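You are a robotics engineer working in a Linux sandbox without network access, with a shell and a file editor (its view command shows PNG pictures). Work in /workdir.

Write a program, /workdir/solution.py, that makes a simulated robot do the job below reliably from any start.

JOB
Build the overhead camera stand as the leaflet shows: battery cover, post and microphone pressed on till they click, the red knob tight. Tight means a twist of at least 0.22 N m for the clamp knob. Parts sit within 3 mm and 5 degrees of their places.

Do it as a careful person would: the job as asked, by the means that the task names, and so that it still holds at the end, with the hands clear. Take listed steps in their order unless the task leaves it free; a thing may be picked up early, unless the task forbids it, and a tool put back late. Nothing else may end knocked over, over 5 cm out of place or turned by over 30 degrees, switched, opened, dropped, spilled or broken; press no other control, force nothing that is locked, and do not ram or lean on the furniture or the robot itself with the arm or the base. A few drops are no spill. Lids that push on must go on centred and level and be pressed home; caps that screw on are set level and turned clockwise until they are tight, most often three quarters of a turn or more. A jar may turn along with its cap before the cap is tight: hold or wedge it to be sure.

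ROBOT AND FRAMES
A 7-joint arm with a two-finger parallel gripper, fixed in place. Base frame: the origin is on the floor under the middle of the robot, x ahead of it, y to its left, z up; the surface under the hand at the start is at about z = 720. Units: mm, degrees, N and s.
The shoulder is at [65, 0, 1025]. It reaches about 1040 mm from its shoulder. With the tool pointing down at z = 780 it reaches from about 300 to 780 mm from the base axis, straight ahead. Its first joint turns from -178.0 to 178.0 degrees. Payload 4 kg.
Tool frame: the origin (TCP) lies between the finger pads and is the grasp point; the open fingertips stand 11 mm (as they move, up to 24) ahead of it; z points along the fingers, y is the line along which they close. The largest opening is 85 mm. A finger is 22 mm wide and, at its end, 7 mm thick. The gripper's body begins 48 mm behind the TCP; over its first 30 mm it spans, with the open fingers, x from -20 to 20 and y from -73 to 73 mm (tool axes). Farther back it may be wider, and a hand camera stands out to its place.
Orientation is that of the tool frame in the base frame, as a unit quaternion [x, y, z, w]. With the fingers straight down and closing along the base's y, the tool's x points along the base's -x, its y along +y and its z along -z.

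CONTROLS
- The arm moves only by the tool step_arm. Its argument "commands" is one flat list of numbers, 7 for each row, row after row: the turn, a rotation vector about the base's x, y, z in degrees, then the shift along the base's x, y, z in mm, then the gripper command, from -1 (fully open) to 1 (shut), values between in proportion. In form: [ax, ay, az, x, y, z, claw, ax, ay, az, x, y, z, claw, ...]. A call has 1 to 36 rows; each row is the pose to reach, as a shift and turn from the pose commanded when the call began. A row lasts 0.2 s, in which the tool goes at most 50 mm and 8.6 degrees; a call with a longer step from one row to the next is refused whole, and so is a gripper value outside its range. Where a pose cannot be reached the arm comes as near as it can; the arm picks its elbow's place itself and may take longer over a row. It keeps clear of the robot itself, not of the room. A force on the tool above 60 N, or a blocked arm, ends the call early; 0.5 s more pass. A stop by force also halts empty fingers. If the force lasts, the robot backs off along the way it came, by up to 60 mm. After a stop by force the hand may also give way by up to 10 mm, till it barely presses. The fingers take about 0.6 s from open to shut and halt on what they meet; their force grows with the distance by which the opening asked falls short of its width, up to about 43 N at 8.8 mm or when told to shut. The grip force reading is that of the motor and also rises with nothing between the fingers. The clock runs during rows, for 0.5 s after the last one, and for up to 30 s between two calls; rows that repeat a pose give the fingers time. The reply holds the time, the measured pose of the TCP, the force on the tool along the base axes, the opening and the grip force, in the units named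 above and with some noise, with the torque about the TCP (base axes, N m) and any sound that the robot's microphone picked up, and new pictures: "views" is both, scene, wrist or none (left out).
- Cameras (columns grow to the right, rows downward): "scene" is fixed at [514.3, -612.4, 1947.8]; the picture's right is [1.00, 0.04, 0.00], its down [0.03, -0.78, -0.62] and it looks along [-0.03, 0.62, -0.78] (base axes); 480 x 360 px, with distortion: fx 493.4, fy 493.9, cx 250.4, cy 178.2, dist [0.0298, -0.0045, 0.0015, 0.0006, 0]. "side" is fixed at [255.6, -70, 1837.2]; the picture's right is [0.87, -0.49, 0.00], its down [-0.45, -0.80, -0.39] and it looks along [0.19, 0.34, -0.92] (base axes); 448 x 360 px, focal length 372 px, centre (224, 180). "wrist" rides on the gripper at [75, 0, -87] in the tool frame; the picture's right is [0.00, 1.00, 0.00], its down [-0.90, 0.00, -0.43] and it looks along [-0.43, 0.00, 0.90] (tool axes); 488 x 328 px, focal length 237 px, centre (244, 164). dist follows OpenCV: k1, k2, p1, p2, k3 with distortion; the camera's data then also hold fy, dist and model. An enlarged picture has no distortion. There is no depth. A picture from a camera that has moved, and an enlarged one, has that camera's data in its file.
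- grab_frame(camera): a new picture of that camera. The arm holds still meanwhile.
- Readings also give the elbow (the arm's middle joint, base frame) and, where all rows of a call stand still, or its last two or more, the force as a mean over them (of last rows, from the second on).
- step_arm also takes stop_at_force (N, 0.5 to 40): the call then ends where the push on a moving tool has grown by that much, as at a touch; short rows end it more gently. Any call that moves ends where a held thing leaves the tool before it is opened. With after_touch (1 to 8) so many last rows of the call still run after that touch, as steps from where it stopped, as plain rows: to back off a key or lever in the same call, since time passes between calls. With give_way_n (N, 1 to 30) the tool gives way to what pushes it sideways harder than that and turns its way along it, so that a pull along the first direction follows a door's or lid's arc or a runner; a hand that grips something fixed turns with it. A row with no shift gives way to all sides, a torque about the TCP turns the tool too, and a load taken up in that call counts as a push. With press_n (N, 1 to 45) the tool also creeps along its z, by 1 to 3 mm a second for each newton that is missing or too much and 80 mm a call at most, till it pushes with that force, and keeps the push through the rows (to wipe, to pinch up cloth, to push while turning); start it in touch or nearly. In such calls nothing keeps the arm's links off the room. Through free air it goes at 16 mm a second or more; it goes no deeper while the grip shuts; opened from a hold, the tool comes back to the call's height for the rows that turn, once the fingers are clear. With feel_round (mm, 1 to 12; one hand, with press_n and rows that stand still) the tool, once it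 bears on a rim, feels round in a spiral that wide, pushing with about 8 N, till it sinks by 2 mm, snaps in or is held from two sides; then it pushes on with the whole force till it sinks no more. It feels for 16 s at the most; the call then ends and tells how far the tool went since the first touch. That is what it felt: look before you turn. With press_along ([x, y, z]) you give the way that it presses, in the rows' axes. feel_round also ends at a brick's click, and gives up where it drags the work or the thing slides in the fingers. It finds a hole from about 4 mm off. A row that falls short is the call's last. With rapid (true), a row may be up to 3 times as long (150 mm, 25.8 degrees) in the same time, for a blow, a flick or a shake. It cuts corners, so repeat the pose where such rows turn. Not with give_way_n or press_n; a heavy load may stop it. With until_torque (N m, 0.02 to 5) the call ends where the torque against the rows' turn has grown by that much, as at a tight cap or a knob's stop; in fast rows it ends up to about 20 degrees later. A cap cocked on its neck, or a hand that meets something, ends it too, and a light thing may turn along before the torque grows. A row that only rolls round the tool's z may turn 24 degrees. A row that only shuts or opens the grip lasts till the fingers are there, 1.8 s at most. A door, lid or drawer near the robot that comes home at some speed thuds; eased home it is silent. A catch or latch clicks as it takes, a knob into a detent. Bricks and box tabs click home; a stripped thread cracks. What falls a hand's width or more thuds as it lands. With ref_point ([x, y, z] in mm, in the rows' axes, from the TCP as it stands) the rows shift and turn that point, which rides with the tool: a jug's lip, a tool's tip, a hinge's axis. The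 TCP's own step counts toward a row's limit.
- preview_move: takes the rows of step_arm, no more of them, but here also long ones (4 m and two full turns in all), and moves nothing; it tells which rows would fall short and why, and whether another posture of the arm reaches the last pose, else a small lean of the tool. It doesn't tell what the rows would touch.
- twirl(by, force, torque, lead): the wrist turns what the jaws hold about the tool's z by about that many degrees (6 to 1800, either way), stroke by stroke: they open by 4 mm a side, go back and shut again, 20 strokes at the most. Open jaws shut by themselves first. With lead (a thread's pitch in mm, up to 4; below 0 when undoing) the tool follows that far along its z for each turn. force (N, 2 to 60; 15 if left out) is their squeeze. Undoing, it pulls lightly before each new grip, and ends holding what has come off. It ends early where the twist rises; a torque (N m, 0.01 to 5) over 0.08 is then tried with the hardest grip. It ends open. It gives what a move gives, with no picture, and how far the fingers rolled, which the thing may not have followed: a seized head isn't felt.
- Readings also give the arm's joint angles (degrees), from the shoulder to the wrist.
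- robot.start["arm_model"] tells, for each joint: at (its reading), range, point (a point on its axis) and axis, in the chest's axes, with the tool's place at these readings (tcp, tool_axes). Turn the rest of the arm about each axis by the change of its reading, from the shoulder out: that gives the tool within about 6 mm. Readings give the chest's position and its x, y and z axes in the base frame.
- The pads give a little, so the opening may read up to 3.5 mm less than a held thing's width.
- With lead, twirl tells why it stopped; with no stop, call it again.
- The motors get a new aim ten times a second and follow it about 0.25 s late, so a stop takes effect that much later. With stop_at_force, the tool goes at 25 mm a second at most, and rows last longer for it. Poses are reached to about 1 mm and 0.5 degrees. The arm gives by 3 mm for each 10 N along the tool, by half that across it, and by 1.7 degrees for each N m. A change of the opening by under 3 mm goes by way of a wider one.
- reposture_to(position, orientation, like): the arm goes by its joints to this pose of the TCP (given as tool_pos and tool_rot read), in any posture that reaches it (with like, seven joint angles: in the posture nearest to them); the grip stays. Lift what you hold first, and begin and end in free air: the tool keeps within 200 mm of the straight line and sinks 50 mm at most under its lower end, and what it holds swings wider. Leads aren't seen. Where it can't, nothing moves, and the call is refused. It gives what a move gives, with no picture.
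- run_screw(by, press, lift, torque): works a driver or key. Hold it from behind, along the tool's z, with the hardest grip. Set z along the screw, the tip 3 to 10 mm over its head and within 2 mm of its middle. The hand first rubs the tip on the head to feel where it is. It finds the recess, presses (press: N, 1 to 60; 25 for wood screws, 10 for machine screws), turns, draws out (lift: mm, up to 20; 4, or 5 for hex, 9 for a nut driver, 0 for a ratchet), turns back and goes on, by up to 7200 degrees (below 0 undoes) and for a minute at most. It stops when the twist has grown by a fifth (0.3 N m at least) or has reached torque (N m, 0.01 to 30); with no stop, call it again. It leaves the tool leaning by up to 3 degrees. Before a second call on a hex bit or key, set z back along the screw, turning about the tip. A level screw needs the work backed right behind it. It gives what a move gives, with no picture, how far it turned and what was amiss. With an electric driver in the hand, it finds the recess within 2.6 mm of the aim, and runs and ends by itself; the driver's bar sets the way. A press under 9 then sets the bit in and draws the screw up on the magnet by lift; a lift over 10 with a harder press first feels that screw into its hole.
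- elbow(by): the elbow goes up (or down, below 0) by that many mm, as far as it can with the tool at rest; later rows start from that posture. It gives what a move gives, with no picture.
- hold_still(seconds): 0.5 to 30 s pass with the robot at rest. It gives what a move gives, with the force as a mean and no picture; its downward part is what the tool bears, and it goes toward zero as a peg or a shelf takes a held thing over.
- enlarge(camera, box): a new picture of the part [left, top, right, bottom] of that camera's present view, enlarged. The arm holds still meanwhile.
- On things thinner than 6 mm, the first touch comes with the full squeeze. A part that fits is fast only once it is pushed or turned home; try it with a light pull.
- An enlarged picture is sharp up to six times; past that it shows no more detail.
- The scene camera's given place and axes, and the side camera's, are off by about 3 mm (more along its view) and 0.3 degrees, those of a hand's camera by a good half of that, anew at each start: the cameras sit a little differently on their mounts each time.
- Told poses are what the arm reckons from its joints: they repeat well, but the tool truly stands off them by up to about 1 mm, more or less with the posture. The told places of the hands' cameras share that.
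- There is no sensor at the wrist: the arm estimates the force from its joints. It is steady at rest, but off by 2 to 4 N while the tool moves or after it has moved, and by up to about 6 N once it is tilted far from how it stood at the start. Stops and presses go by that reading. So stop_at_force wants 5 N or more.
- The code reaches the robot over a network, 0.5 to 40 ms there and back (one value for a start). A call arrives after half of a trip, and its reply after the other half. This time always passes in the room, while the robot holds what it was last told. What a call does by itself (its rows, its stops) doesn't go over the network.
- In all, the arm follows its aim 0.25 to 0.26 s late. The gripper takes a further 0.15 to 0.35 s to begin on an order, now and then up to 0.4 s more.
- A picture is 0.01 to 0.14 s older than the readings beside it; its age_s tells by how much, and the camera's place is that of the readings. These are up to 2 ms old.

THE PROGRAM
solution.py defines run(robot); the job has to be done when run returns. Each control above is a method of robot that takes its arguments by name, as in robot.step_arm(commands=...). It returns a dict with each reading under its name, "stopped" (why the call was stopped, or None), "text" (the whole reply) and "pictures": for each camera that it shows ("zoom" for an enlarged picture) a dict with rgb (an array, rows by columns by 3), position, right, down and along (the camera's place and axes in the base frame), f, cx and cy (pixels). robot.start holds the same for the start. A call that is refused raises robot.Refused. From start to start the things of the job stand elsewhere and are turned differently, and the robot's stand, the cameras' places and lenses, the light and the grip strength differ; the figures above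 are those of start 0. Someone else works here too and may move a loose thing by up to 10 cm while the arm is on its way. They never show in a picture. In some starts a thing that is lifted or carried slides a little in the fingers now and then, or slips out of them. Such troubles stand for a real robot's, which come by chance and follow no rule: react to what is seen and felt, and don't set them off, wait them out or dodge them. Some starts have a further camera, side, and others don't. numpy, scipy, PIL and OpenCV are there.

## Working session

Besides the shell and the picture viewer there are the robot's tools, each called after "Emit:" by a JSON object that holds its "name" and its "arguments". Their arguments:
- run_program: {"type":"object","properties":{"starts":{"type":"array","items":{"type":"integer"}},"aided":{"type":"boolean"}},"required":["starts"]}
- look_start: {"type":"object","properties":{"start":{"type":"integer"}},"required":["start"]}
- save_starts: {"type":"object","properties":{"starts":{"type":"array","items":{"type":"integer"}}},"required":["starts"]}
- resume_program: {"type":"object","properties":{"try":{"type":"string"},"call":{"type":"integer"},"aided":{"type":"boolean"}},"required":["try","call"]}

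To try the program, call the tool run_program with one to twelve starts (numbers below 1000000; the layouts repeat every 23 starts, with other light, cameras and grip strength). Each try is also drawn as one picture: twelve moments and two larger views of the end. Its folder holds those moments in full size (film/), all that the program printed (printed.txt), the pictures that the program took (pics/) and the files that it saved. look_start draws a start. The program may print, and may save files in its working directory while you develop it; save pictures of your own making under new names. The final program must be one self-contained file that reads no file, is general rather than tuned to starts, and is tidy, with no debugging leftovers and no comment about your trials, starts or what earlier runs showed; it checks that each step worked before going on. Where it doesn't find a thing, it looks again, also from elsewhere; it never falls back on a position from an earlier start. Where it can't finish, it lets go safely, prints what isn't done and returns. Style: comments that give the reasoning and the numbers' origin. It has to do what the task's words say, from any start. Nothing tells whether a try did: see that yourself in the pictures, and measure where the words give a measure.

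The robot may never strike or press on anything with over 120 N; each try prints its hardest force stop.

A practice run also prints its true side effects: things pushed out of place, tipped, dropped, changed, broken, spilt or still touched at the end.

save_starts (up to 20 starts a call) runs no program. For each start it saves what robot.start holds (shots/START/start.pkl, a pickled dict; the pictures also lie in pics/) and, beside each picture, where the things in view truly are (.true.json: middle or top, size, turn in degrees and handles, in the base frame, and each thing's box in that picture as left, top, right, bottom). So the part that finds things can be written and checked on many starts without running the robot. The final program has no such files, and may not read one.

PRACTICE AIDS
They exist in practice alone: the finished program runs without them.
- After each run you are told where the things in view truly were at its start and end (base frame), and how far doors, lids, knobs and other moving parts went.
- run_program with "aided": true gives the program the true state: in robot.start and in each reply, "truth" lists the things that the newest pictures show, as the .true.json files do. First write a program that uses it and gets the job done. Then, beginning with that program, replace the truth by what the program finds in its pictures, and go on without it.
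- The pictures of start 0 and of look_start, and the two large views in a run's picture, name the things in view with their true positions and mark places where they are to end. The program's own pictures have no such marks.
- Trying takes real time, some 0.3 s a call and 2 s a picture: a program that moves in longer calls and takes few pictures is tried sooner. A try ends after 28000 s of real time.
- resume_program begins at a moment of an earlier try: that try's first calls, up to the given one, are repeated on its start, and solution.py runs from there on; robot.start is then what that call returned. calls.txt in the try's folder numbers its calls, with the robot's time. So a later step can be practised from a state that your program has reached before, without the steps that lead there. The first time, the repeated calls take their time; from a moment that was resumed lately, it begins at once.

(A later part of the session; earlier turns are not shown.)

Emit:
{"name": "run_program", "arguments": {"starts": [249,253,254,255,257,258]}}

```text
start 249: the program ran to its end; ended at 956 s after 585 calls; force stops 0; side effects: none; picture: runs/048_start249/film.png
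truly, at the start (base frame, mm): green battery middle [72.0, 698.0, 733.0], turned 41.0 degrees; green battery middle [129.0, 578.0, 757.0], turned -85.0 degrees; spacer sleeve middle [484.0, 477.0, 736.0], turned -22.0 degrees; camera boom middle [264.0, 219.0, 751.0], turned -39.0 degrees; wide washer middle [416.0, 162.0, 741.0], turned -45.0 degrees; brass counterweight middle [570.0, 337.0, 738.0], turned -56.0 degrees; spot lamp middle [552.0, 237.0, 748.0], turned -172.0 degrees; small camera middle [669.0, 212.0, 754.0], turned 28.0 degrees; foam windscreen middle [651.0, 45.0, 740.0], turned -68.0 degrees; battery cover middle [286.0, 598.0, 760.0], turned 95.0 degrees; stand post middle [192.0, 543.0, 813.0], turned 172.0 degrees; clamp knob middle [363.0, 76.0, 733.0], turned -159.0 degrees; pencil microphone middle [134.0, 643.0, 769.0], turned -45.0 degrees; camera parts board middle [332.0, 346.0, 740.0], turned -45.0 degrees; camera stand base middle [370.0, 385.0, 752.0], turned -45.0 degrees
truly, at the end (base frame, mm): green battery middle [367.0, 319.0, 769.0], turned -45.0 degrees; green battery middle [388.0, 296.0, 769.0], turned 127.0 degrees; spacer sleeve middle [375.0, 431.0, 826.0], turned -135.0 degrees; camera boom middle [398.0, 408.0, 891.0], turned -45.0 degrees; wide washer middle [374.0, 432.0, 895.0], turned -82.0 degrees; brass counterweight middle [327.0, 480.0, 893.0], turned 60.0 degrees; spot lamp middle [415.0, 392.0, 886.0], turned -93.0 degrees; small camera middle [457.0, 348.0, 888.0], turned -45.0 degrees; foam windscreen middle [268.0, 416.0, 813.0], turned -9.0 degrees; battery cover middle [378.0, 307.0, 772.0], turned -45.0 degrees; stand post middle [374.0, 431.0, 826.0], turned 135.0 degrees; clamp knob middle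 [374.0, 431.0, 910.0], turned -29.0 degrees; pencil microphone middle [268.0, 417.0, 782.0], turned -35.0 degrees; camera stand base middle [371.0, 385.0, 752.0], turned -45.0 degrees; camera parts board middle [332.0, 346.0, 740.0], turned -45.0 degrees
truly, parts that move: door lever turns from 0 (shut) to 40 (open) degrees: -0 at the start, -0 to -0 on the way, -0 at the end
cover: it has been moved
The stand is built.

start 253: the program ran to its end; ended at 963 s after 591 calls; force stops 0; side effects: none; picture: runs/048_start253/film.png
truly, at the start (base frame, mm): green battery middle [263.0, 501.0, 757.0], turned -74.0 degrees; green battery middle [262.0, 309.0, 757.0], turned 146.0 degrees; spacer sleeve middle [117.0, 318.0, 766.0], turned -135.0 degrees; camera boom middle [262.0, 216.0, 751.0], turned 132.0 degrees; wide washer middle [523.0, 56.0, 741.0], turned -45.0 degrees; brass counterweight middle [747.0, -64.0, 731.0], turned -22.0 degrees; spot lamp middle [843.0, 57.0, 739.0], turned 82.0 degrees; small camera middle [701.0, 154.0, 754.0], turned 120.0 degrees; foam windscreen middle [716.0, 65.0, 752.0], turned 0.0 degrees; battery cover middle [221.0, 629.0, 754.0], turned 0.0 degrees; stand post middle [155.0, 482.0, 813.0], turned 6.0 degrees; clamp knob middle [613.0, -44.0, 745.0], turned 71.0 degrees; pencil microphone middle [240.0, 537.0, 769.0], turned -45.0 degrees; camera stand base middle [477.0, 279.0, 752.0], turned -45.0 degrees; camera parts board middle [438.0, 240.0, 740.0], turned -45.0 degrees; camera stand leaflet middle [682.0, 540.0, 853.0], turned -44.0 degrees
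truly, at the end (base frame, mm): green battery middle [494.0, 191.0, 769.0], turned 145.0 degrees; green battery middle [472.0, 213.0, 769.0], turned 110.0 degrees; spacer sleeve middle [480.0, 325.0, 826.0], turned -136.0 degrees; camera boom middle [503.0, 303.0, 891.0], turned -46.0 degrees; wide washer middle [480.0, 326.0, 895.0], turned -53.0 degrees; brass counterweight middle [432.0, 375.0, 893.0], turned 30.0 degrees; spot lamp middle [520.0, 286.0, 886.0], turned 176.0 degrees; small camera middle [563.0, 243.0, 888.0], turned 134.0 degrees; foam windscreen middle [374.0, 311.0, 813.0], turned 44.0 degrees; battery cover middle [483.0, 202.0, 772.0], turned -45.0 degrees; stand post middle [480.0, 325.0, 826.0], turned -45.0 degrees; clamp knob middle [480.0, 325.0, 910.0], turned -153.0 degrees; pencil microphone middle [374.0, 311.0, 782.0], turned -20.0 degrees; camera stand base middle [476.0, 279.0, 752.0], turned -45.0 degrees; camera parts board middle [438.0, 240.0, 740.0], turned -45.0 degrees
The stand is built.

start 254: the program ran to its end; ended at 927 s after 564 calls; force stops 0; side effects: none; picture: runs/048_start254/film.png
truly, at the start (base frame, mm): green battery middle [135.0, 745.0, 733.0], turned -132.0 degrees; green battery middle [216.0, 284.0, 745.0], turned -168.0 degrees; spacer sleeve middle [129.0, 452.0, 778.0], turned 149.0 degrees; camera boom middle [287.0, 355.0, 751.0], turned 131.0 degrees; wide washer middle [452.0, 197.0, 741.0], turned -45.0 degrees; brass counterweight middle [679.0, 162.0, 743.0], turned -46.0 degrees; spot lamp middle [732.0, 212.0, 748.0], turned 54.0 degrees; small camera middle [518.0, 66.0, 754.0], turned 6.0 degrees; foam windscreen middle [679.0, 270.0, 752.0],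 turned -105.0 degrees; battery cover middle [177.0, 549.0, 760.0], turned 156.0 degrees; stand post middle [100.0, 605.0, 813.0], turned -168.0 degrees; clamp knob middle [611.0, 222.0, 745.0], turned 115.0 degrees; pencil microphone middle [169.0, 678.0, 769.0], turned -45.0 degrees; camera parts board middle [367.0, 381.0, 740.0], turned -45.0 degrees
truly, at the end (base frame, mm): green battery middle [403.0, 354.0, 769.0], turned 27.0 degrees; green battery middle [425.0, 332.0, 769.0], turned 79.0 degrees; spacer sleeve middle [410.0, 466.0, 826.0], turned 134.0 degrees; camera boom middle [433.0, 443.0, 891.0], turned -45.0 degrees; wide washer middle [410.0, 467.0, 895.0], turned -69.0 degrees; brass counterweight middle [362.0, 516.0, 893.0], turned 14.0 degrees; spot lamp middle [450.0, 426.0, 886.0], turned 142.0 degrees; small camera middle [493.0, 384.0, 888.0], turned -45.0 degrees; foam windscreen middle [303.0, 452.0, 813.0], turned -75.0 degrees; battery cover middle [413.0, 342.0, 772.0], turned 135.0 degrees; stand post middle [410.0, 466.0, 826.0], turned 135.0 degrees; clamp knob middle [410.0, 466.0, 910.0], turned -123.0 degrees; pencil microphone middle [304.0, 452.0, 782.0], turned -37.0 degrees; camera parts board middle [367.0, 381.0, 740.0], turned -45.0 degrees; camera stand base middle [406.0, 420.0, 752.0], turned -45.0 degrees
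truly, parts that move: door lever turns from 0 (shut) to 40 (open) degrees: -0 at the start, -0 to -0 on the way, -0 at the end
The stand is built.

start 255: the program ran to its end; ended at 1068 s after 657 calls; force stops 0; side effects: none; picture: runs/048_start255/film.png
truly, at the start (base frame, mm): green battery middle [698.0, 205.0, 745.0], turned -44.0 degrees; green battery middle [539.0, 398.0, 757.0], turned -34.0 degrees; spacer sleeve middle [412.0, 373.0, 778.0], turned -122.0 degrees; camera boom middle [464.0, 234.0, 751.0], turned 0.0 degrees; wide washer middle [459.0, -130.0, 741.0], turned -90.0 degrees; brass counterweight middle [622.0, -246.0, 743.0], turned -104.0 degrees; spot lamp middle [750.0, -307.0, 736.0], turned 145.0 degrees; small camera middle [650.0, -167.0, 754.0], turned 2.0 degrees; foam windscreen middle [544.0, -348.0, 740.0], turned 30.0 degrees; battery cover middle [538.0, 498.0, 741.0], turned 1.0 degrees; stand post middle [622.0, 551.0, 733.0], turned 96.0 degrees; clamp knob middle [401.0, -182.0, 745.0], turned -134.0 degrees; pencil microphone middle [599.0, 410.0, 769.0], turned -90.0 degrees; camera stand base middle [584.0, 60.0, 752.0], turned -90.0 degrees; camera parts board middle [529.0, 60.0, 740.0], turned -90.0 degrees
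truly, at the end (base frame, mm): green battery middle [535.0, 16.0, 769.0], turned -58.0 degrees; green battery middle [536.0, -16.0, 769.0], turned -171.0 degrees; spacer sleeve middle [619.0, 90.0, 826.0], turned 179.0 degrees; camera boom middle [620.0, 57.0, 891.0], turned -90.0 degrees; wide washer middle [621.0, 90.0, 895.0], turned -99.0 degrees; brass counterweight middle [620.0, 158.0, 893.0], turned -45.0 degrees; spot lamp middle [620.0, 33.0, 886.0], turned -102.0 degrees; small camera middle [621.0, -27.0, 888.0], turned -90.0 degrees; foam windscreen middle [535.0, 154.0, 813.0], turned 78.0 degrees; battery cover middle [535.0, 0.0, 772.0], turned -90.0 degrees; stand post middle [620.0, 90.0, 826.0], turned -90.0 degrees; clamp knob middle [620.0, 90.0, 910.0], turned 1.0 degrees; pencil microphone middle [535.0, 155.0, 782.0], turned -77.0 degrees; camera parts board middle [529.0, 60.0, 740.0], turned -90.0 degrees; camera stand base middle [585.0, 60.0, 752.0], turned -90.0 degrees
truly, parts that move: door lever turns from 0 (shut) to 40 (open) degrees: -0 at the start, -0 to -0 on the way, -0 at the end
The stand is built.

start 257: the program ran to its end; ended at 945 s after 595 calls; force stops 0; side effects: none; picture: runs/048_start257/film.png
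truly, at the start (base frame, mm): green battery middle [136.0, 491.0, 745.0], turned -40.0 degrees; green battery middle [421.0, 432.0, 757.0], turned 124.0 degrees; spacer sleeve middle [355.0, 349.0, 778.0], turned -149.0 degrees; camera boom middle [431.0, 128.0, 751.0], turned 129.0 degrees; wide washer middle [558.0, 21.0, 741.0], turned -45.0 degrees; brass counterweight middle [624.0, -105.0, 743.0], turned 68.0 degrees; spot lamp middle [627.0, 33.0, 748.0], turned 56.0 degrees; small camera middle [738.0, -10.0, 754.0], turned -36.0 degrees; foam windscreen middle [766.0, 122.0, 752.0], turned 22.0 degrees; battery cover middle [322.0, 448.0, 760.0], turned 154.0 degrees; stand post middle [275.0, 240.0, 813.0], turned -58.0 degrees; clamp knob middle [786.0, -78.0, 733.0], turned -82.0 degrees; pencil microphone middle [275.0, 501.0, 769.0], turned -45.0 degrees
truly, at the end (base frame, mm): green battery middle [530.0, 155.0, 769.0], turned -170.0 degrees; green battery middle [509.0, 177.0, 769.0], turned 97.0 degrees; spacer sleeve middle [515.0, 289.0, 826.0], turned -136.0 degrees; camera boom middle [539.0, 267.0, 891.0], turned -45.0 degrees; wide washer middle [516.0, 291.0, 895.0], turned -51.0 degrees; brass counterweight middle [468.0, 339.0, 893.0], turned 119.0 degrees; spot lamp middle [556.0, 250.0, 886.0], turned 44.0 degrees; small camera middle [598.0, 206.0, 888.0], turned -46.0 degrees; foam windscreen middle [410.0, 275.0, 813.0], turned 61.0 degrees; battery cover middle [519.0, 166.0, 772.0], turned 135.0 degrees; stand post middle [516.0, 290.0, 826.0], turned -45.0 degrees; clamp knob middle [516.0, 290.0, 910.0], turned 94.0 degrees; pencil microphone middle [410.0, 276.0, 782.0], turned -26.0 degrees; camera stand base middle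 [512.0, 244.0, 752.0], turned -45.0 degrees; camera parts board middle [473.0, 205.0, 740.0], turned -45.0 degrees
first battery: it has been moved
The stand is built.

start 258: the program ran to its end; ended at 932 s after 583 calls; force stops 0; side effects: none; picture: runs/048_start258/film.png
truly, at the start (base frame, mm): green battery middle [130.0, 464.0, 757.0], turned 19.0 degrees; green battery middle [42.0, 508.0, 757.0], turned 151.0 degrees; spacer sleeve middle [177.0, 593.0, 778.0], turned -131.0 degrees; camera boom middle [305.0, 315.0, 751.0], turned -45.0 degrees; wide washer middle [452.0, 197.0, 741.0], turned -45.0 degrees; brass counterweight middle [479.0, 69.0, 743.0], turned 105.0 degrees; spot lamp middle [595.0, 115.0, 748.0], turned 179.0 degrees; small camera middle [590.0, 255.0, 754.0], turned -168.0 degrees; foam windscreen middle [735.0, 144.0, 736.0], turned -131.0 degrees; battery cover middle [337.0, 661.0, 755.0], turned 87.0 degrees; stand post middle [88.0, 719.0, 801.0], turned 124.0 degrees; clamp knob middle [699.0, 285.0, 733.0], turned 29.0 degrees; pencil microphone middle [169.0, 678.0, 769.0], turned -45.0 degrees; camera parts board middle [367.0, 381.0, 740.0], turned -45.0 degrees; camera stand base middle [406.0, 420.0, 752.0], turned -45.0 degrees
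truly, at the end (base frame, mm): green battery middle [403.0, 354.0, 769.0], turned -13.0 degrees; green battery middle [424.0, 333.0, 769.0], turned 13.0 degrees; spacer sleeve middle [409.0, 466.0, 826.0], turned -136.0 degrees; camera boom middle [433.0, 444.0, 891.0], turned -45.0 degrees; wide washer middle [409.0, 467.0, 895.0], turned -57.0 degrees; brass counterweight middle [361.0, 515.0, 893.0], turned 171.0 degrees; spot lamp middle [449.0, 427.0, 886.0], turned -92.0 degrees; small camera middle [492.0, 384.0, 888.0], turned 134.0 degrees; foam windscreen middle [303.0, 452.0, 813.0], turned 51.0 degrees; battery cover middle [413.0, 343.0, 772.0], turned -45.0 degrees; stand post middle [409.0, 467.0, 826.0], turned 45.0 degrees; clamp knob middle [409.0, 467.0, 910.0], turned 144.0 degrees; pencil microphone middle [303.0, 452.0, 782.0], turned -39.0 degrees; camera parts board middle [367.0, 381.0, 740.0], turned -45.0 degrees; camera stand base middle [406.0, 421.0, 752.0], turned -45.0 degrees
The stand is built.
```

Emit:
{"name": "run_program", "arguments": {"starts": [259,261,262,263,265,266]}}

```text
start 259: the program ran to its end; ended at 888 s after 549 calls; force stops 0; side effects: none; picture: runs/049_start259/film.png
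truly, at the start (base frame, mm): green battery middle [115.0, 422.0, 757.0], turned 177.0 degrees; green battery middle [385.0, 574.0, 757.0], turned -115.0 degrees; spacer sleeve middle [53.0, 587.0, 736.0], turned 56.0 degrees; camera boom middle [316.0, 227.0, 751.0], turned -48.0 degrees; wide washer middle [523.0, 127.0, 741.0], turned -45.0 degrees; brass counterweight middle [700.0, 256.0, 743.0], turned 57.0 degrees; spot lamp middle [727.0, 106.0, 748.0], turned 42.0 degrees; small camera middle [675.0, -56.0, 742.0], turned -44.0 degrees; foam windscreen middle [428.0, 84.0, 740.0], turned -39.0 degrees; battery cover middle [320.0, 677.0, 755.0], turned -128.0 degrees; stand post middle [339.0, 301.0, 813.0], turned -157.0 degrees; clamp knob middle [645.0, 119.0, 745.0], turned 95.0 degrees; pencil microphone middle [240.0, 607.0, 769.0], turned -45.0 degrees; camera parts board middle [438.0, 310.0, 740.0], turned -45.0 degrees; camera stand base middle [477.0, 349.0, 752.0], turned -45.0 degrees
truly, at the end (base frame, mm): green battery middle [495.0, 261.0, 769.0], turned 46.0 degrees; green battery middle [473.0, 284.0, 769.0], turned -145.0 degrees; spacer sleeve middle [481.0, 395.0, 826.0], turned -134.0 degrees; camera boom middle [504.0, 373.0, 891.0], turned -45.0 degrees; wide washer middle [481.0, 397.0, 895.0], turned -57.0 degrees; brass counterweight middle [432.0, 444.0, 893.0], turned 74.0 degrees; spot lamp middle [521.0, 356.0, 886.0], turned 22.0 degrees; small camera middle [564.0, 313.0, 888.0], turned -45.0 degrees; foam windscreen middle [374.0, 382.0, 813.0], turned 0.0 degrees; battery cover middle [484.0, 272.0, 772.0], turned 135.0 degrees; stand post middle [481.0, 396.0, 826.0], turned -134.0 degrees; clamp knob middle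 [481.0, 396.0, 910.0], turned -156.0 degrees; pencil microphone middle [375.0, 382.0, 782.0], turned -31.0 degrees; camera parts board middle [438.0, 311.0, 740.0], turned -45.0 degrees; camera stand base middle [477.0, 350.0, 752.0], turned -45.0 degrees
truly, parts that move: door lever turns from 0 (shut) to 40 (open) degrees: -0 at the start, -0 to -0 on the way, -0 at the end
The stand is built.

start 261: the program ran to its end; ended at 942 s after 577 calls; force stops 0; side effects: none; picture: runs/049_start261/film.png
truly, at the start (base frame, mm): green battery middle [266.0, 465.0, 757.0], turned 105.0 degrees; green battery middle [229.0, 345.0, 757.0], turned -51.0 degrees; spacer sleeve middle [370.0, 289.0, 778.0], turned -151.0 degrees; camera boom middle [435.0, 147.0, 751.0], turned -17.0 degrees; wide washer middle [593.0, 56.0, 741.0], turned -45.0 degrees; brass counterweight middle [765.0, 122.0, 743.0], turned 44.0 degrees; spot lamp middle [619.0, -102.0, 736.0], turned -3.0 degrees; small camera middle [890.0, 47.0, 742.0], turned 116.0 degrees; foam windscreen middle [750.0, -126.0, 736.0], turned -134.0 degrees; battery cover middle [407.0, 546.0, 760.0], turned 13.0 degrees; stand post middle [468.0, 464.0, 813.0], turned -141.0 degrees; clamp knob middle [538.0, -20.0, 733.0], turned 101.0 degrees; pencil microphone middle [310.0, 537.0, 769.0], turned -45.0 degrees; camera stand base middle [547.0, 279.0, 752.0], turned -45.0 degrees; camera parts board middle [508.0, 240.0, 740.0], turned -45.0 degrees; camera stand leaflet middle [783.0, 429.0, 853.0], turned -32.0 degrees
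truly, at the end (base frame, mm): green battery middle [544.0, 212.0, 769.0], turned 72.0 degrees; green battery middle [565.0, 191.0, 769.0], turned -163.0 degrees; spacer sleeve middle [552.0, 325.0, 826.0], turned -136.0 degrees; camera boom middle [574.0, 303.0, 891.0], turned -45.0 degrees; wide washer middle [551.0, 326.0, 895.0], turned -53.0 degrees; brass counterweight middle [503.0, 375.0, 893.0], turned 51.0 degrees; spot lamp middle [592.0, 286.0, 886.0], turned -1.0 degrees; small camera middle [634.0, 242.0, 888.0], turned 134.0 degrees; foam windscreen middle [444.0, 311.0, 813.0], turned -18.0 degrees; battery cover middle [554.0, 202.0, 772.0], turned -45.0 degrees; stand post middle [551.0, 326.0, 826.0], turned -135.0 degrees; clamp knob middle [551.0, 326.0, 910.0], turned -143.0 degrees; pencil microphone middle [445.0, 311.0, 782.0], turned -25.0 degrees; camera parts board middle [508.0, 240.0, 740.0], turned -45.0 degrees; camera stand base middle [547.0, 280.0, 752.0], turned -45.0 degrees
truly, parts that move: door lever turns from 0 (shut) to 40 (open) degrees: -0 at the start, -0 to -0 on the way, -0 at the end
The stand is built.

start 262: the program ran to its end; ended at 999 s after 606 calls; force stops 0; side effects: none; picture: runs/049_start262/film.png
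truly, at the start (base frame, mm): green battery middle [300.0, 322.0, 757.0], turned -21.0 degrees; green battery middle [296.0, 685.0, 745.0], turned -6.0 degrees; spacer sleeve middle [354.0, 620.0, 778.0], turned 126.0 degrees; camera boom middle [447.0, 245.0, 751.0], turned -45.0 degrees; wide washer middle [593.0, 127.0, 741.0], turned -45.0 degrees; brass counterweight middle [508.0, 82.0, 739.0], turned 16.0 degrees; spot lamp middle [794.0, 7.0, 736.0], turned -26.0 degrees; small camera middle [721.0, 185.0, 754.0], turned -112.0 degrees; foam windscreen middle [884.0, 79.0, 736.0], turned 43.0 degrees; battery cover middle [460.0, 569.0, 760.0], turned -178.0 degrees; stand post middle [351.0, 406.0, 813.0], turned -7.0 degrees; clamp knob middle [597.0, 20.0, 745.0], turned 41.0 degrees; pencil microphone middle [310.0, 607.0, 769.0], turned -45.0 degrees; camera parts board middle [508.0, 311.0, 740.0], turned -45.0 degrees; camera stand base middle [547.0, 349.0, 752.0], turned -45.0 degrees
truly, at the end (base frame, mm): green battery middle [565.0, 261.0, 769.0], turned -147.0 degrees; green battery middle [543.0, 282.0, 769.0], turned -8.0 degrees; spacer sleeve middle [550.0, 394.0, 826.0], turned 135.0 degrees; camera boom middle [573.0, 372.0, 891.0], turned -46.0 degrees; wide washer middle [550.0, 396.0, 895.0], turned -52.0 degrees; brass counterweight middle [503.0, 445.0, 893.0], turned 101.0 degrees; spot lamp middle [590.0, 355.0, 886.0], turned -53.0 degrees; small camera middle [632.0, 312.0, 888.0], turned 134.0 degrees; foam windscreen middle [444.0, 381.0, 813.0], turned 121.0 degrees; battery cover middle [554.0, 271.0, 772.0], turned 135.0 degrees; stand post middle [550.0, 395.0, 826.0], turned -45.0 degrees; clamp knob middle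 [550.0, 395.0, 910.0], turned 158.0 degrees; pencil microphone middle [444.0, 381.0, 782.0], turned -23.0 degrees; camera parts board middle [508.0, 310.0, 740.0], turned -45.0 degrees; camera stand base middle [547.0, 349.0, 752.0], turned -45.0 degrees
The stand is built.

start 263: the program ran to its end; ended at 889 s after 552 calls; force stops 0; side effects: none; picture: runs/049_start263/film.png
truly, at the start (base frame, mm): green battery middle [349.0, 315.0, 757.0], turned 47.0 degrees; green battery middle [421.0, 521.0, 757.0], turned -172.0 degrees; spacer sleeve middle [160.0, 586.0, 766.0], turned 94.0 degrees; camera boom middle [354.0, 188.0, 751.0], turned -35.0 degrees; wide washer middle [558.0, 91.0, 741.0], turned -45.0 degrees; brass counterweight middle [755.0, 177.0, 743.0], turned 35.0 degrees; spot lamp middle [810.0, 19.0, 736.0], turned 20.0 degrees; small camera middle [618.0, 110.0, 754.0], turned -41.0 degrees; foam windscreen middle [721.0, -73.0, 740.0], turned 89.0 degrees; battery cover middle [247.0, 648.0, 748.0], turned -153.0 degrees; stand post middle [306.0, 446.0, 813.0], turned -23.0 degrees; clamp knob middle [786.0, 113.0, 745.0], turned 62.0 degrees; pencil microphone middle [275.0, 572.0, 769.0], turned -45.0 degrees; camera parts board middle [473.0, 275.0, 740.0], turned -45.0 degrees; camera stand base middle [512.0, 314.0, 752.0], turned -45.0 degrees
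truly, at the end (base frame, mm): green battery middle [530.0, 226.0, 769.0], turned -42.0 degrees; green battery middle [508.0, 248.0, 769.0], turned 165.0 degrees; spacer sleeve middle [515.0, 360.0, 826.0], turned 44.0 degrees; camera boom middle [539.0, 338.0, 891.0], turned -46.0 degrees; wide washer middle [515.0, 361.0, 895.0], turned -41.0 degrees; brass counterweight middle [468.0, 409.0, 893.0], turned 98.0 degrees; spot lamp middle [555.0, 320.0, 886.0], turned -19.0 degrees; small camera middle [598.0, 277.0, 888.0], turned -46.0 degrees; foam windscreen middle [409.0, 346.0, 813.0], turned 150.0 degrees; battery cover middle [519.0, 237.0, 772.0], turned 135.0 degrees; stand post middle [516.0, 360.0, 826.0], turned -46.0 degrees; clamp knob middle [516.0, 360.0, 910.0], turned 128.0 degrees; pencil microphone middle [409.0, 346.0, 782.0], turned -28.0 degrees; camera parts board middle [473.0, 275.0, 740.0], turned -45.0 degrees; camera stand base middle [512.0, 314.0, 752.0], turned -45.0 degrees
truly, parts that move: door lever turns from 0 (shut) to 40 (open) degrees: -0 at the start, -0 to -0 on the way, -0 at the end
The stand is built.

start 265: the program ran to its end; ended at 987 s after 592 calls; force stops 0; side effects: none; picture: runs/049_start265/film.png
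truly, at the start (base frame, mm): green battery middle [234.0, 565.0, 745.0], turned -125.0 degrees; green battery middle [230.0, 478.0, 757.0], turned 144.0 degrees; spacer sleeve middle [180.0, 496.0, 766.0], turned -131.0 degrees; camera boom middle [357.0, 197.0, 751.0], turned 142.0 degrees; wide washer middle [593.0, 56.0, 741.0], turned -45.0 degrees; brass counterweight middle [711.0, 31.0, 743.0], turned 35.0 degrees; spot lamp middle [800.0, -89.0, 736.0], turned -95.0 degrees; small camera middle [728.0, -139.0, 742.0], turned -20.0 degrees; foam windscreen middle [530.0, 43.0, 752.0], turned 153.0 degrees; battery cover middle [405.0, 545.0, 760.0], turned 49.0 degrees; stand post middle [550.0, 561.0, 733.0], turned -138.0 degrees; clamp knob middle [795.0, 149.0, 745.0], turned 165.0 degrees; pencil microphone middle [310.0, 537.0, 769.0], turned -45.0 degrees
truly, at the end (base frame, mm): green battery middle [566.0, 191.0, 769.0], turned 114.0 degrees; green battery middle [544.0, 213.0, 769.0], turned 177.0 degrees; spacer sleeve middle [551.0, 326.0, 826.0], turned -136.0 degrees; camera boom middle [575.0, 303.0, 891.0], turned -46.0 degrees; wide washer middle [551.0, 326.0, 895.0], turned -54.0 degrees; brass counterweight middle [504.0, 376.0, 893.0], turned 54.0 degrees; spot lamp middle [591.0, 286.0, 886.0], turned -94.0 degrees; small camera middle [634.0, 242.0, 888.0], turned -46.0 degrees; foam windscreen middle [445.0, 311.0, 813.0], turned -165.0 degrees; battery cover middle [555.0, 202.0, 772.0], turned -45.0 degrees; stand post middle [551.0, 326.0, 826.0], turned 135.0 degrees; clamp knob middle [551.0, 326.0, 910.0], turned -84.0 degrees; pencil microphone middle [445.0, 312.0, 782.0], turned -23.0 degrees; camera parts board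 middle [509.0, 240.0, 740.0], turned -45.0 degrees; camera stand base middle [548.0, 280.0, 752.0], turned -45.0 degrees
truly, parts that move: door lever turns from 0 (shut) to 40 (open) degrees: -0 at the start, -0 to -0 on the way, -0 at the end
The stand is built.

start 266: the program ran to its end; ended at 884 s after 537 calls; force stops 0; side effects: none; picture: runs/049_start266/film.png
truly, at the start (base frame, mm): green battery middle [81.0, 482.0, 757.0], turned 107.0 degrees; green battery middle [231.0, 351.0, 757.0], turned 62.0 degrees; spacer sleeve middle [192.0, 690.0, 766.0], turned 155.0 degrees; camera boom middle [376.0, 245.0, 751.0], turned -45.0 degrees; wide washer middle [523.0, 127.0, 741.0], turned -45.0 degrees; brass counterweight middle [759.0, 180.0, 743.0], turned 129.0 degrees; spot lamp middle [427.0, 91.0, 736.0], turned 30.0 degrees; small camera middle [662.0, 204.0, 754.0], turned 73.0 degrees; foam windscreen middle [621.0, 124.0, 752.0], turned 157.0 degrees; battery cover middle [175.0, 465.0, 760.0], turned 29.0 degrees; stand post middle [274.0, 497.0, 813.0], turned 107.0 degrees; clamp knob middle [756.0, 15.0, 733.0], turned -39.0 degrees; pencil microphone middle [240.0, 607.0, 769.0], turned -45.0 degrees; camera parts board middle [438.0, 310.0, 740.0], turned -45.0 degrees; camera stand base middle [477.0, 349.0, 752.0], turned -45.0 degrees
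truly, at the end (base frame, mm): green battery middle [495.0, 261.0, 769.0], turned -19.0 degrees; green battery middle [474.0, 283.0, 769.0], turned 35.0 degrees; spacer sleeve middle [481.0, 395.0, 826.0], turned 134.0 degrees; camera boom middle [504.0, 372.0, 891.0], turned -45.0 degrees; wide washer middle [481.0, 396.0, 895.0], turned -59.0 degrees; brass counterweight middle [433.0, 445.0, 893.0], turned 176.0 degrees; spot lamp middle [522.0, 356.0, 886.0], turned -1.0 degrees; small camera middle [564.0, 312.0, 888.0], turned -46.0 degrees; foam windscreen middle [374.0, 381.0, 813.0], turned 180.0 degrees; battery cover middle [484.0, 271.0, 772.0], turned 135.0 degrees; stand post middle [481.0, 395.0, 826.0], turned 45.0 degrees; clamp knob middle [481.0, 395.0, 910.0], turned 84.0 degrees; pencil microphone middle [374.0, 381.0, 782.0], turned -34.0 degrees; camera parts board middle [438.0, 310.0, 740.0], turned -45.0 degrees; camera stand base middle [477.0, 349.0, 752.0], turned -45.0 degrees
truly, parts that move: door lever turns from 0 (shut) to 40 (open) degrees: -0 at the start, -0 to -0 on the way, -0 at the end
The stand is built.
```

Emit:
{"name": "run_program", "arguments": {"starts": [267,269,270,274,275]}}

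```text
start 267: the program ran to its end; ended at 950 s after 584 calls; force stops 0; side effects: none; picture: runs/050_start267/film.png
truly, at the start (base frame, mm): green battery middle [520.0, 273.0, 757.0], turned -16.0 degrees; green battery middle [585.0, 507.0, 745.0], turned -73.0 degrees; spacer sleeve middle [676.0, 343.0, 778.0], turned -123.0 degrees; camera boom middle [430.0, 140.0, 751.0], turned -84.0 degrees; wide washer middle [459.0, -130.0, 741.0], turned -90.0 degrees; brass counterweight middle [440.0, -45.0, 743.0], turned 49.0 degrees; spot lamp middle [746.0, -302.0, 736.0], turned -83.0 degrees; small camera middle [621.0, -371.0, 742.0], turned -160.0 degrees; foam windscreen middle [492.0, -278.0, 752.0], turned -79.0 degrees; battery cover middle [527.0, 432.0, 760.0], turned -43.0 degrees; stand post middle [641.0, 482.0, 801.0], turned 16.0 degrees; clamp knob middle [647.0, -238.0, 745.0], turned -7.0 degrees; pencil microphone middle [599.0, 410.0, 769.0], turned -90.0 degrees; camera parts board middle [529.0, 60.0, 740.0], turned -90.0 degrees; camera stand base middle [584.0, 60.0, 752.0], turned -90.0 degrees
truly, at the end (base frame, mm): green battery middle [535.0, 16.0, 769.0], turned -46.0 degrees; green battery middle [535.0, -16.0, 769.0], turned 83.0 degrees; spacer sleeve middle [619.0, 90.0, 826.0], turned 179.0 degrees; camera boom middle [620.0, 57.0, 891.0], turned -90.0 degrees; wide washer middle [620.0, 91.0, 895.0], turned -128.0 degrees; brass counterweight middle [620.0, 159.0, 893.0], turned 87.0 degrees; spot lamp middle [619.0, 34.0, 886.0], turned -102.0 degrees; small camera middle [619.0, -27.0, 888.0], turned 90.0 degrees; foam windscreen middle [533.0, 155.0, 813.0], turned -31.0 degrees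; battery cover middle [534.0, 0.0, 772.0], turned -90.0 degrees; stand post middle [619.0, 90.0, 826.0], turned 0.0 degrees; clamp knob middle [619.0, 90.0, 910.0], turned 120.0 degrees; pencil microphone middle [534.0, 155.0, 782.0], turned -78.0 degrees; camera parts board middle [529.0, 60.0, 740.0], turned -90.0 degrees; camera stand base middle [584.0, 60.0, 752.0], turned -90.0 degrees
The stand is built.

start 269: the program ran to its end; ended at 899 s after 549 calls; force stops 0; side effects: none; picture: runs/050_start269/film.png
truly, at the start (base frame, mm): green battery middle [287.0, 573.0, 757.0], turned -58.0 degrees; green battery middle [141.0, 548.0, 757.0], turned 20.0 degrees; spacer sleeve middle [226.0, 588.0, 778.0], turned -66.0 degrees; camera boom middle [376.0, 315.0, 751.0], turned -45.0 degrees; wide washer middle [523.0, 197.0, 741.0], turned -45.0 degrees; brass counterweight middle [627.0, 178.0, 743.0], turned -36.0 degrees; spot lamp middle [689.0, 33.0, 736.0], turned 8.0 degrees; small camera middle [782.0, 215.0, 754.0], turned 153.0 degrees; foam windscreen middle [590.0, 64.0, 752.0], turned 110.0 degrees; battery cover middle [121.0, 691.0, 748.0], turned 129.0 degrees; stand post middle [319.0, 611.0, 813.0], turned 42.0 degrees; clamp knob middle [648.0, 88.0, 745.0], turned -40.0 degrees; pencil microphone middle [240.0, 678.0, 769.0], turned -45.0 degrees; camera parts board middle [438.0, 381.0, 740.0], turned -45.0 degrees; camera stand base middle [477.0, 420.0, 752.0], turned -45.0 degrees
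truly, at the end (base frame, mm): green battery middle [473.0, 353.0, 769.0], turned -30.0 degrees; green battery middle [496.0, 332.0, 769.0], turned -104.0 degrees; spacer sleeve middle [480.0, 466.0, 826.0], turned -136.0 degrees; camera boom middle [504.0, 444.0, 891.0], turned -46.0 degrees; wide washer middle [480.0, 467.0, 895.0], turned -55.0 degrees; brass counterweight middle [434.0, 516.0, 893.0], turned -13.0 degrees; spot lamp middle [521.0, 426.0, 886.0], turned -5.0 degrees; small camera middle [563.0, 383.0, 888.0], turned 134.0 degrees; foam windscreen middle [374.0, 452.0, 813.0], turned 166.0 degrees; battery cover middle [484.0, 343.0, 772.0], turned -45.0 degrees; stand post middle [481.0, 466.0, 826.0], turned 45.0 degrees; clamp knob middle [481.0, 466.0, 910.0], turned 79.0 degrees; pencil microphone middle [375.0, 452.0, 782.0], turned -37.0 degrees; camera parts board middle [438.0, 381.0, 740.0], turned -45.0 degrees; camera stand base middle [477.0, 420.0, 752.0], turned -45.0 degrees
knob: it has been moved
The stand is built.

start 270: the program ran to its end; ended at 937 s after 587 calls; force stops 0; side effects: none; picture: runs/050_start270/film.png
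truly, at the start (base frame, mm): green battery middle [175.0, 574.0, 745.0], turned -150.0 degrees; green battery middle [280.0, 267.0, 757.0], turned -179.0 degrees; spacer sleeve middle [434.0, 487.0, 778.0], turned -88.0 degrees; camera boom middle [141.0, 376.0, 747.0], turned -38.0 degrees; wide washer middle [558.0, 91.0, 741.0], turned -45.0 degrees; brass counterweight middle [558.0, -39.0, 738.0], turned -179.0 degrees; spot lamp middle [376.0, 225.0, 748.0], turned -138.0 degrees; small camera middle [781.0, 255.0, 741.0], turned -30.0 degrees; foam windscreen middle [904.0, 22.0, 737.0], turned -136.0 degrees; battery cover middle [194.0, 518.0, 760.0], turned -140.0 degrees; stand post middle [326.0, 589.0, 813.0], turned 70.0 degrees; clamp knob middle [769.0, 50.0, 745.0], turned -34.0 degrees; pencil microphone middle [275.0, 572.0, 769.0], turned -45.0 degrees; door lever middle [-307.0, 644.0, 1021.0], turned to -0.0 degrees (shut 0.0, open 40.0)
truly, at the end (base frame, mm): green battery middle [508.0, 248.0, 769.0], turned 123.0 degrees; green battery middle [530.0, 225.0, 769.0], turned 86.0 degrees; spacer sleeve middle [515.0, 361.0, 826.0], turned -135.0 degrees; camera boom middle [539.0, 338.0, 891.0], turned -45.0 degrees; wide washer middle [515.0, 362.0, 895.0], turned -53.0 degrees; brass counterweight middle [468.0, 410.0, 893.0], turned -57.0 degrees; spot lamp middle [556.0, 321.0, 886.0], turned 171.0 degrees; small camera middle [598.0, 277.0, 888.0], turned -46.0 degrees; foam windscreen middle [409.0, 346.0, 813.0], turned -60.0 degrees; battery cover middle [519.0, 237.0, 772.0], turned 135.0 degrees; stand post middle [515.0, 361.0, 826.0], turned 45.0 degrees; clamp knob middle [515.0, 361.0, 910.0], turned 91.0 degrees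; pencil microphone middle [409.0, 347.0, 782.0], turned -26.0 degrees; camera parts board middle [473.0, 275.0, 740.0], turned -45.0 degrees; camera stand base middle [512.0, 315.0, 752.0], turned -45.0 degrees
truly, parts that move: door lever turns from 0 (shut) to 40 (open) degrees: -0 at the start, -0 to -0 on the way, -0 at the end
foam: it has slipped out of the fingers
The stand is built.

start 274: the program ran to its end; ended at 1031 s after 614 calls; force stops 0; side effects: none; picture: runs/050_start274/film.png
truly, at the start (base frame, mm): green battery middle [138.0, 513.0, 745.0], turned 63.0 degrees; green battery middle [343.0, 610.0, 757.0], turned 142.0 degrees; spacer sleeve middle [292.0, 425.0, 778.0], turned -3.0 degrees; camera boom middle [453.0, 69.0, 748.0], turned -40.0 degrees; wide washer middle [558.0, 91.0, 741.0], turned -45.0 degrees; brass counterweight middle [750.0, 238.0, 731.0], turned 2.0 degrees; spot lamp middle [826.0, 14.0, 736.0], turned -155.0 degrees; small camera middle [641.0, 122.0, 754.0], turned 166.0 degrees; foam windscreen middle [695.0, 19.0, 752.0], turned -172.0 degrees; battery cover middle [266.0, 658.0, 748.0], turned 38.0 degrees; stand post middle [453.0, 504.0, 813.0], turned 127.0 degrees; clamp knob middle [788.0, 170.0, 745.0], turned 62.0 degrees; pencil microphone middle [275.0, 572.0, 769.0], turned -45.0 degrees; camera parts board middle [473.0, 275.0, 740.0], turned -45.0 degrees; camera stand base middle [512.0, 314.0, 752.0], turned -45.0 degrees
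truly, at the end (base frame, mm): green battery middle [530.0, 227.0, 769.0], turned -71.0 degrees; green battery middle [509.0, 248.0, 769.0], turned 104.0 degrees; spacer sleeve middle [515.0, 361.0, 826.0], turned -46.0 degrees; camera boom middle [539.0, 338.0, 891.0], turned -45.0 degrees; wide washer middle [515.0, 362.0, 895.0], turned -52.0 degrees; brass counterweight middle [468.0, 409.0, 893.0], turned 136.0 degrees; spot lamp middle [556.0, 321.0, 886.0], turned -126.0 degrees; small camera middle [598.0, 278.0, 888.0], turned 135.0 degrees; foam windscreen middle [409.0, 347.0, 813.0], turned -123.0 degrees; battery cover middle [519.0, 237.0, 772.0], turned -45.0 degrees; stand post middle [515.0, 361.0, 826.0], turned 135.0 degrees; clamp knob middle [515.0, 361.0, 910.0], turned -132.0 degrees; pencil microphone middle [409.0, 347.0, 782.0], turned -14.0 degrees; camera parts board middle [473.0, 275.0, 740.0], turned -45.0 degrees; camera stand base middle [512.0, 315.0, 752.0], turned -45.0 degrees
sleeve: it has slipped out of the fingers
The stand is built.

start 275: the program ran to its end; ended at 877 s after 528 calls; force stops 0; side effects: none; picture: runs/050_start275/film.png
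truly, at the start (base frame, mm): green battery middle [280.0, 652.0, 757.0], turned 117.0 degrees; green battery middle [349.0, 573.0, 757.0], turned 86.0 degrees; spacer sleeve middle [201.0, 542.0, 778.0], turned 127.0 degrees; camera boom middle [301.0, 269.0, 751.0], turned -60.0 degrees; wide washer middle [487.0, 162.0, 741.0], turned -45.0 degrees; brass counterweight middle [562.0, 52.0, 743.0], turned -128.0 degrees; spot lamp middle [566.0, 141.0, 748.0], turned 53.0 degrees; small camera middle [762.0, 74.0, 742.0], turned -63.0 degrees; foam windscreen middle [419.0, 87.0, 740.0], turned 66.0 degrees; battery cover middle [131.0, 458.0, 760.0], turned -30.0 degrees; stand post middle [126.0, 658.0, 801.0], turned 156.0 degrees; clamp knob middle [664.0, 161.0, 745.0], turned -87.0 degrees; pencil microphone middle [204.0, 643.0, 769.0], turned -45.0 degrees
truly, at the end (base frame, mm): green battery middle [459.0, 297.0, 769.0], turned 6.0 degrees; green battery middle [437.0, 319.0, 769.0], turned 70.0 degrees; spacer sleeve middle [445.0, 431.0, 826.0], turned 134.0 degrees; camera boom middle [468.0, 409.0, 891.0], turned -45.0 degrees; wide washer middle [445.0, 433.0, 895.0], turned -56.0 degrees; brass counterweight middle [397.0, 481.0, 893.0], turned -65.0 degrees; spot lamp middle [485.0, 392.0, 886.0], turned -15.0 degrees; small camera middle [527.0, 349.0, 888.0], turned -45.0 degrees; foam windscreen middle [339.0, 418.0, 813.0], turned 104.0 degrees; battery cover middle [448.0, 308.0, 772.0], turned 135.0 degrees; stand post middle [445.0, 432.0, 826.0], turned 134.0 degrees; clamp knob middle [445.0, 432.0, 910.0], turned 31.0 degrees; pencil microphone middle [339.0, 418.0, 782.0], turned -26.0 degrees; camera parts board middle [402.0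, 346.0, 740.0], turned -45.0 degrees; camera stand base middle [441.0, 386.0, 752.0], turned -45.0 degrees
truly, parts that move: door lever turns from 0 (shut) to 40 (open) degrees: -0 at the start, -0 to -0 on the way, -0 at the end
lamp: it has been moved
The stand is built.
```

```bash
cd /workdir && python3 - <<'E'
import numpy as np
# start, yaw, base, camera, weight, foam : the true end positions of the parts farthest from the base's catches
D=[(233,-45,476,278,563,241,432,374,373,309),(237,-45,442,385,527,347,397,480,338,417),(241,-45,511,314,598,278,467,409,408,345),(245,-45,547,279,633,243,504,375,444,311),(271,-45,407,351,492,313,363,446,304,383),(273,-45,406,420,492,383,362,515,303,451),
(249,-45,371,385,457,348,327,480,268,416),(253,-45,476,279,563,243,432,375,374,311),(254,-45,406,420,493,384,362,516,303,452),(255,-90,585,60,621,-27,620,158,535,154),(257,-45,512,244,598,206,468,339,410,275),(258,-45,406,421,492,384,361,515,303,452),
(259,-45,477,350,564,313,432,444,374,382),(261,-45,547,280,634,242,503,375,444,311),(262,-45,547,349,632,312,503,445,444,381),(263,-45,512,314,598,277,468,409,409,346),(265,-45,548,280,634,242,504,376,445,311),(266,-45,477,349,564,312,433,445,374,381),
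(267,-90,584,60,619,-27,620,159,533,155),(269,-45,477,420,563,383,434,516,374,452),(270,-45,512,315,598,277,468,410,409,346),(274,-45,512,315,598,278,468,409,409,347),(275,-45,441,386,527,349,397,481,339,418)]
e=[]
for s,y,*p in D:
    p=np.reshape(p,(4,2)); a=np.radians(y); R=np.array([[np.cos(a),-np.sin(a)],[np.sin(a),np.cos(a)]])
    e.append(np.linalg.norm(p[1:]-p[0]-np.array([(88,35),(-98,35),(-95,-50)])@R.T,axis=1))
print(len(D),sorted(d[0]%23 for d in D),np.max(e,0).round(1))
E
cmp solution.py runs/050_start275/solution.py && echo same; grep -n -i -E "start [0-9]|trial|earlier run|debug|todo|truth|pickle|imwrite" solution.py; grep -c "" solution.py; grep -n "print(" solution.py; cat runs/04[789]_*/printed.txt runs/050_*/printed.txt | sed 's/^[a-z ]*: //' | sort | uniq -c; grep -l "slip\|slid" runs/04[789]_*/printed.txt runs/050_*/printed.txt
```

```text
23 [0, 1, 2, 3, 4, 5, 6, 7, 8, 9, 10, 11, 12, 13, 14, 15, 16, 17, 18, 19, 20, 21, 22] [2.  2.5 1.5]
same
1108:        # The fingers may start 0.75 s late; a stop meanwhile leaves them halfway.
2303
2243:                print(f"{step.part.name}: {setback}")
2299:            print("Gave up:", trouble)
2303:    print("Not done: " + "; ".join(undone) if undone else "The stand is built.")
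     23 The stand is built.
      6 it has been moved
      1 it has slid too far in the fingers
     10 it has slipped out of the fingers
runs/047_start241/printed.txt
runs/047_start245/printed.txt
runs/047_start273/printed.txt
runs/050_start270/printed.txt
runs/050_start274/printed.txt
```

View /workdir/runs/050_start270/film.png

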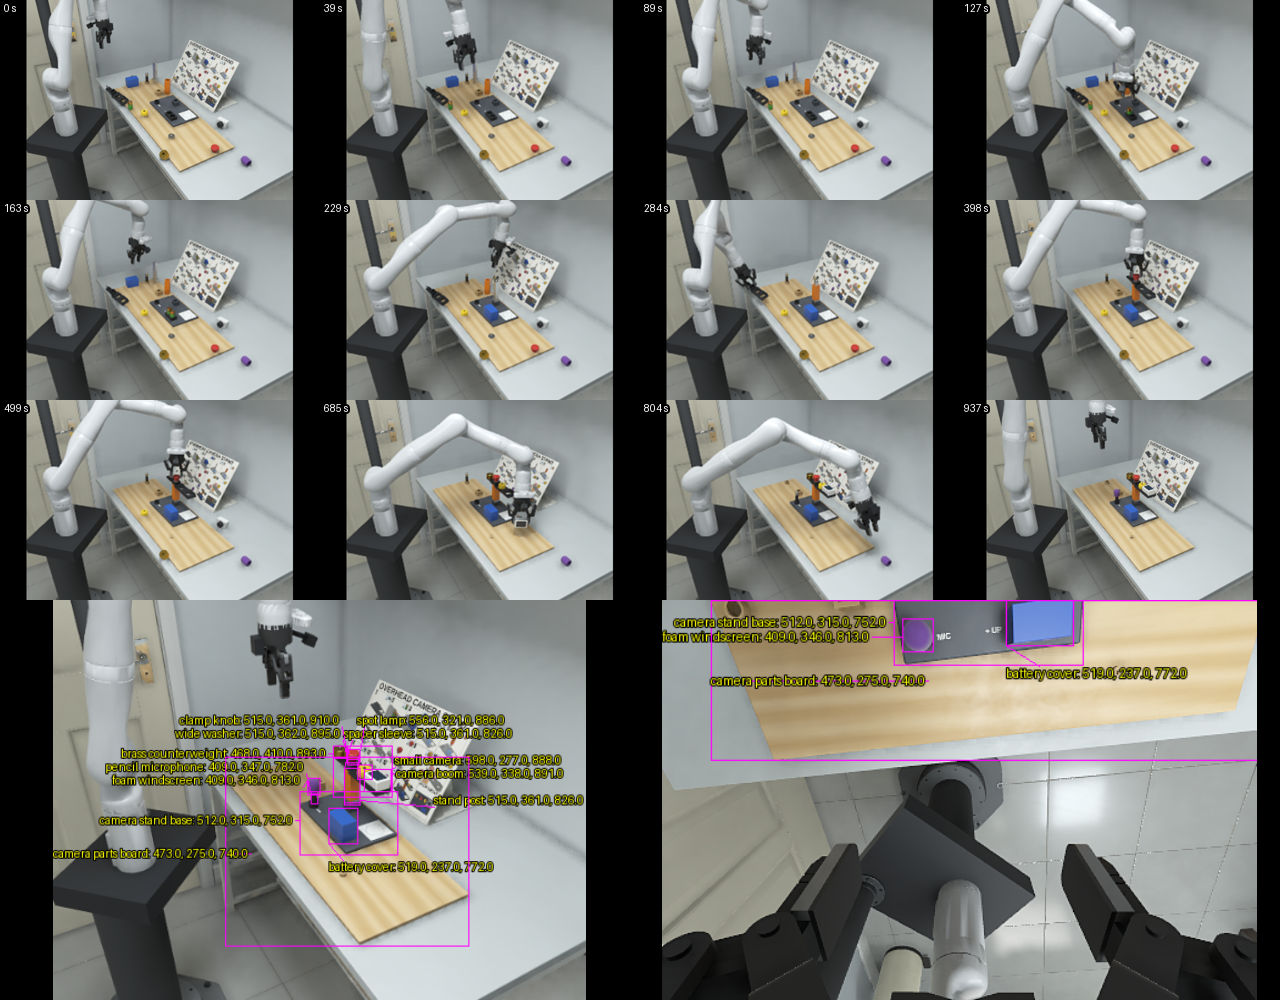

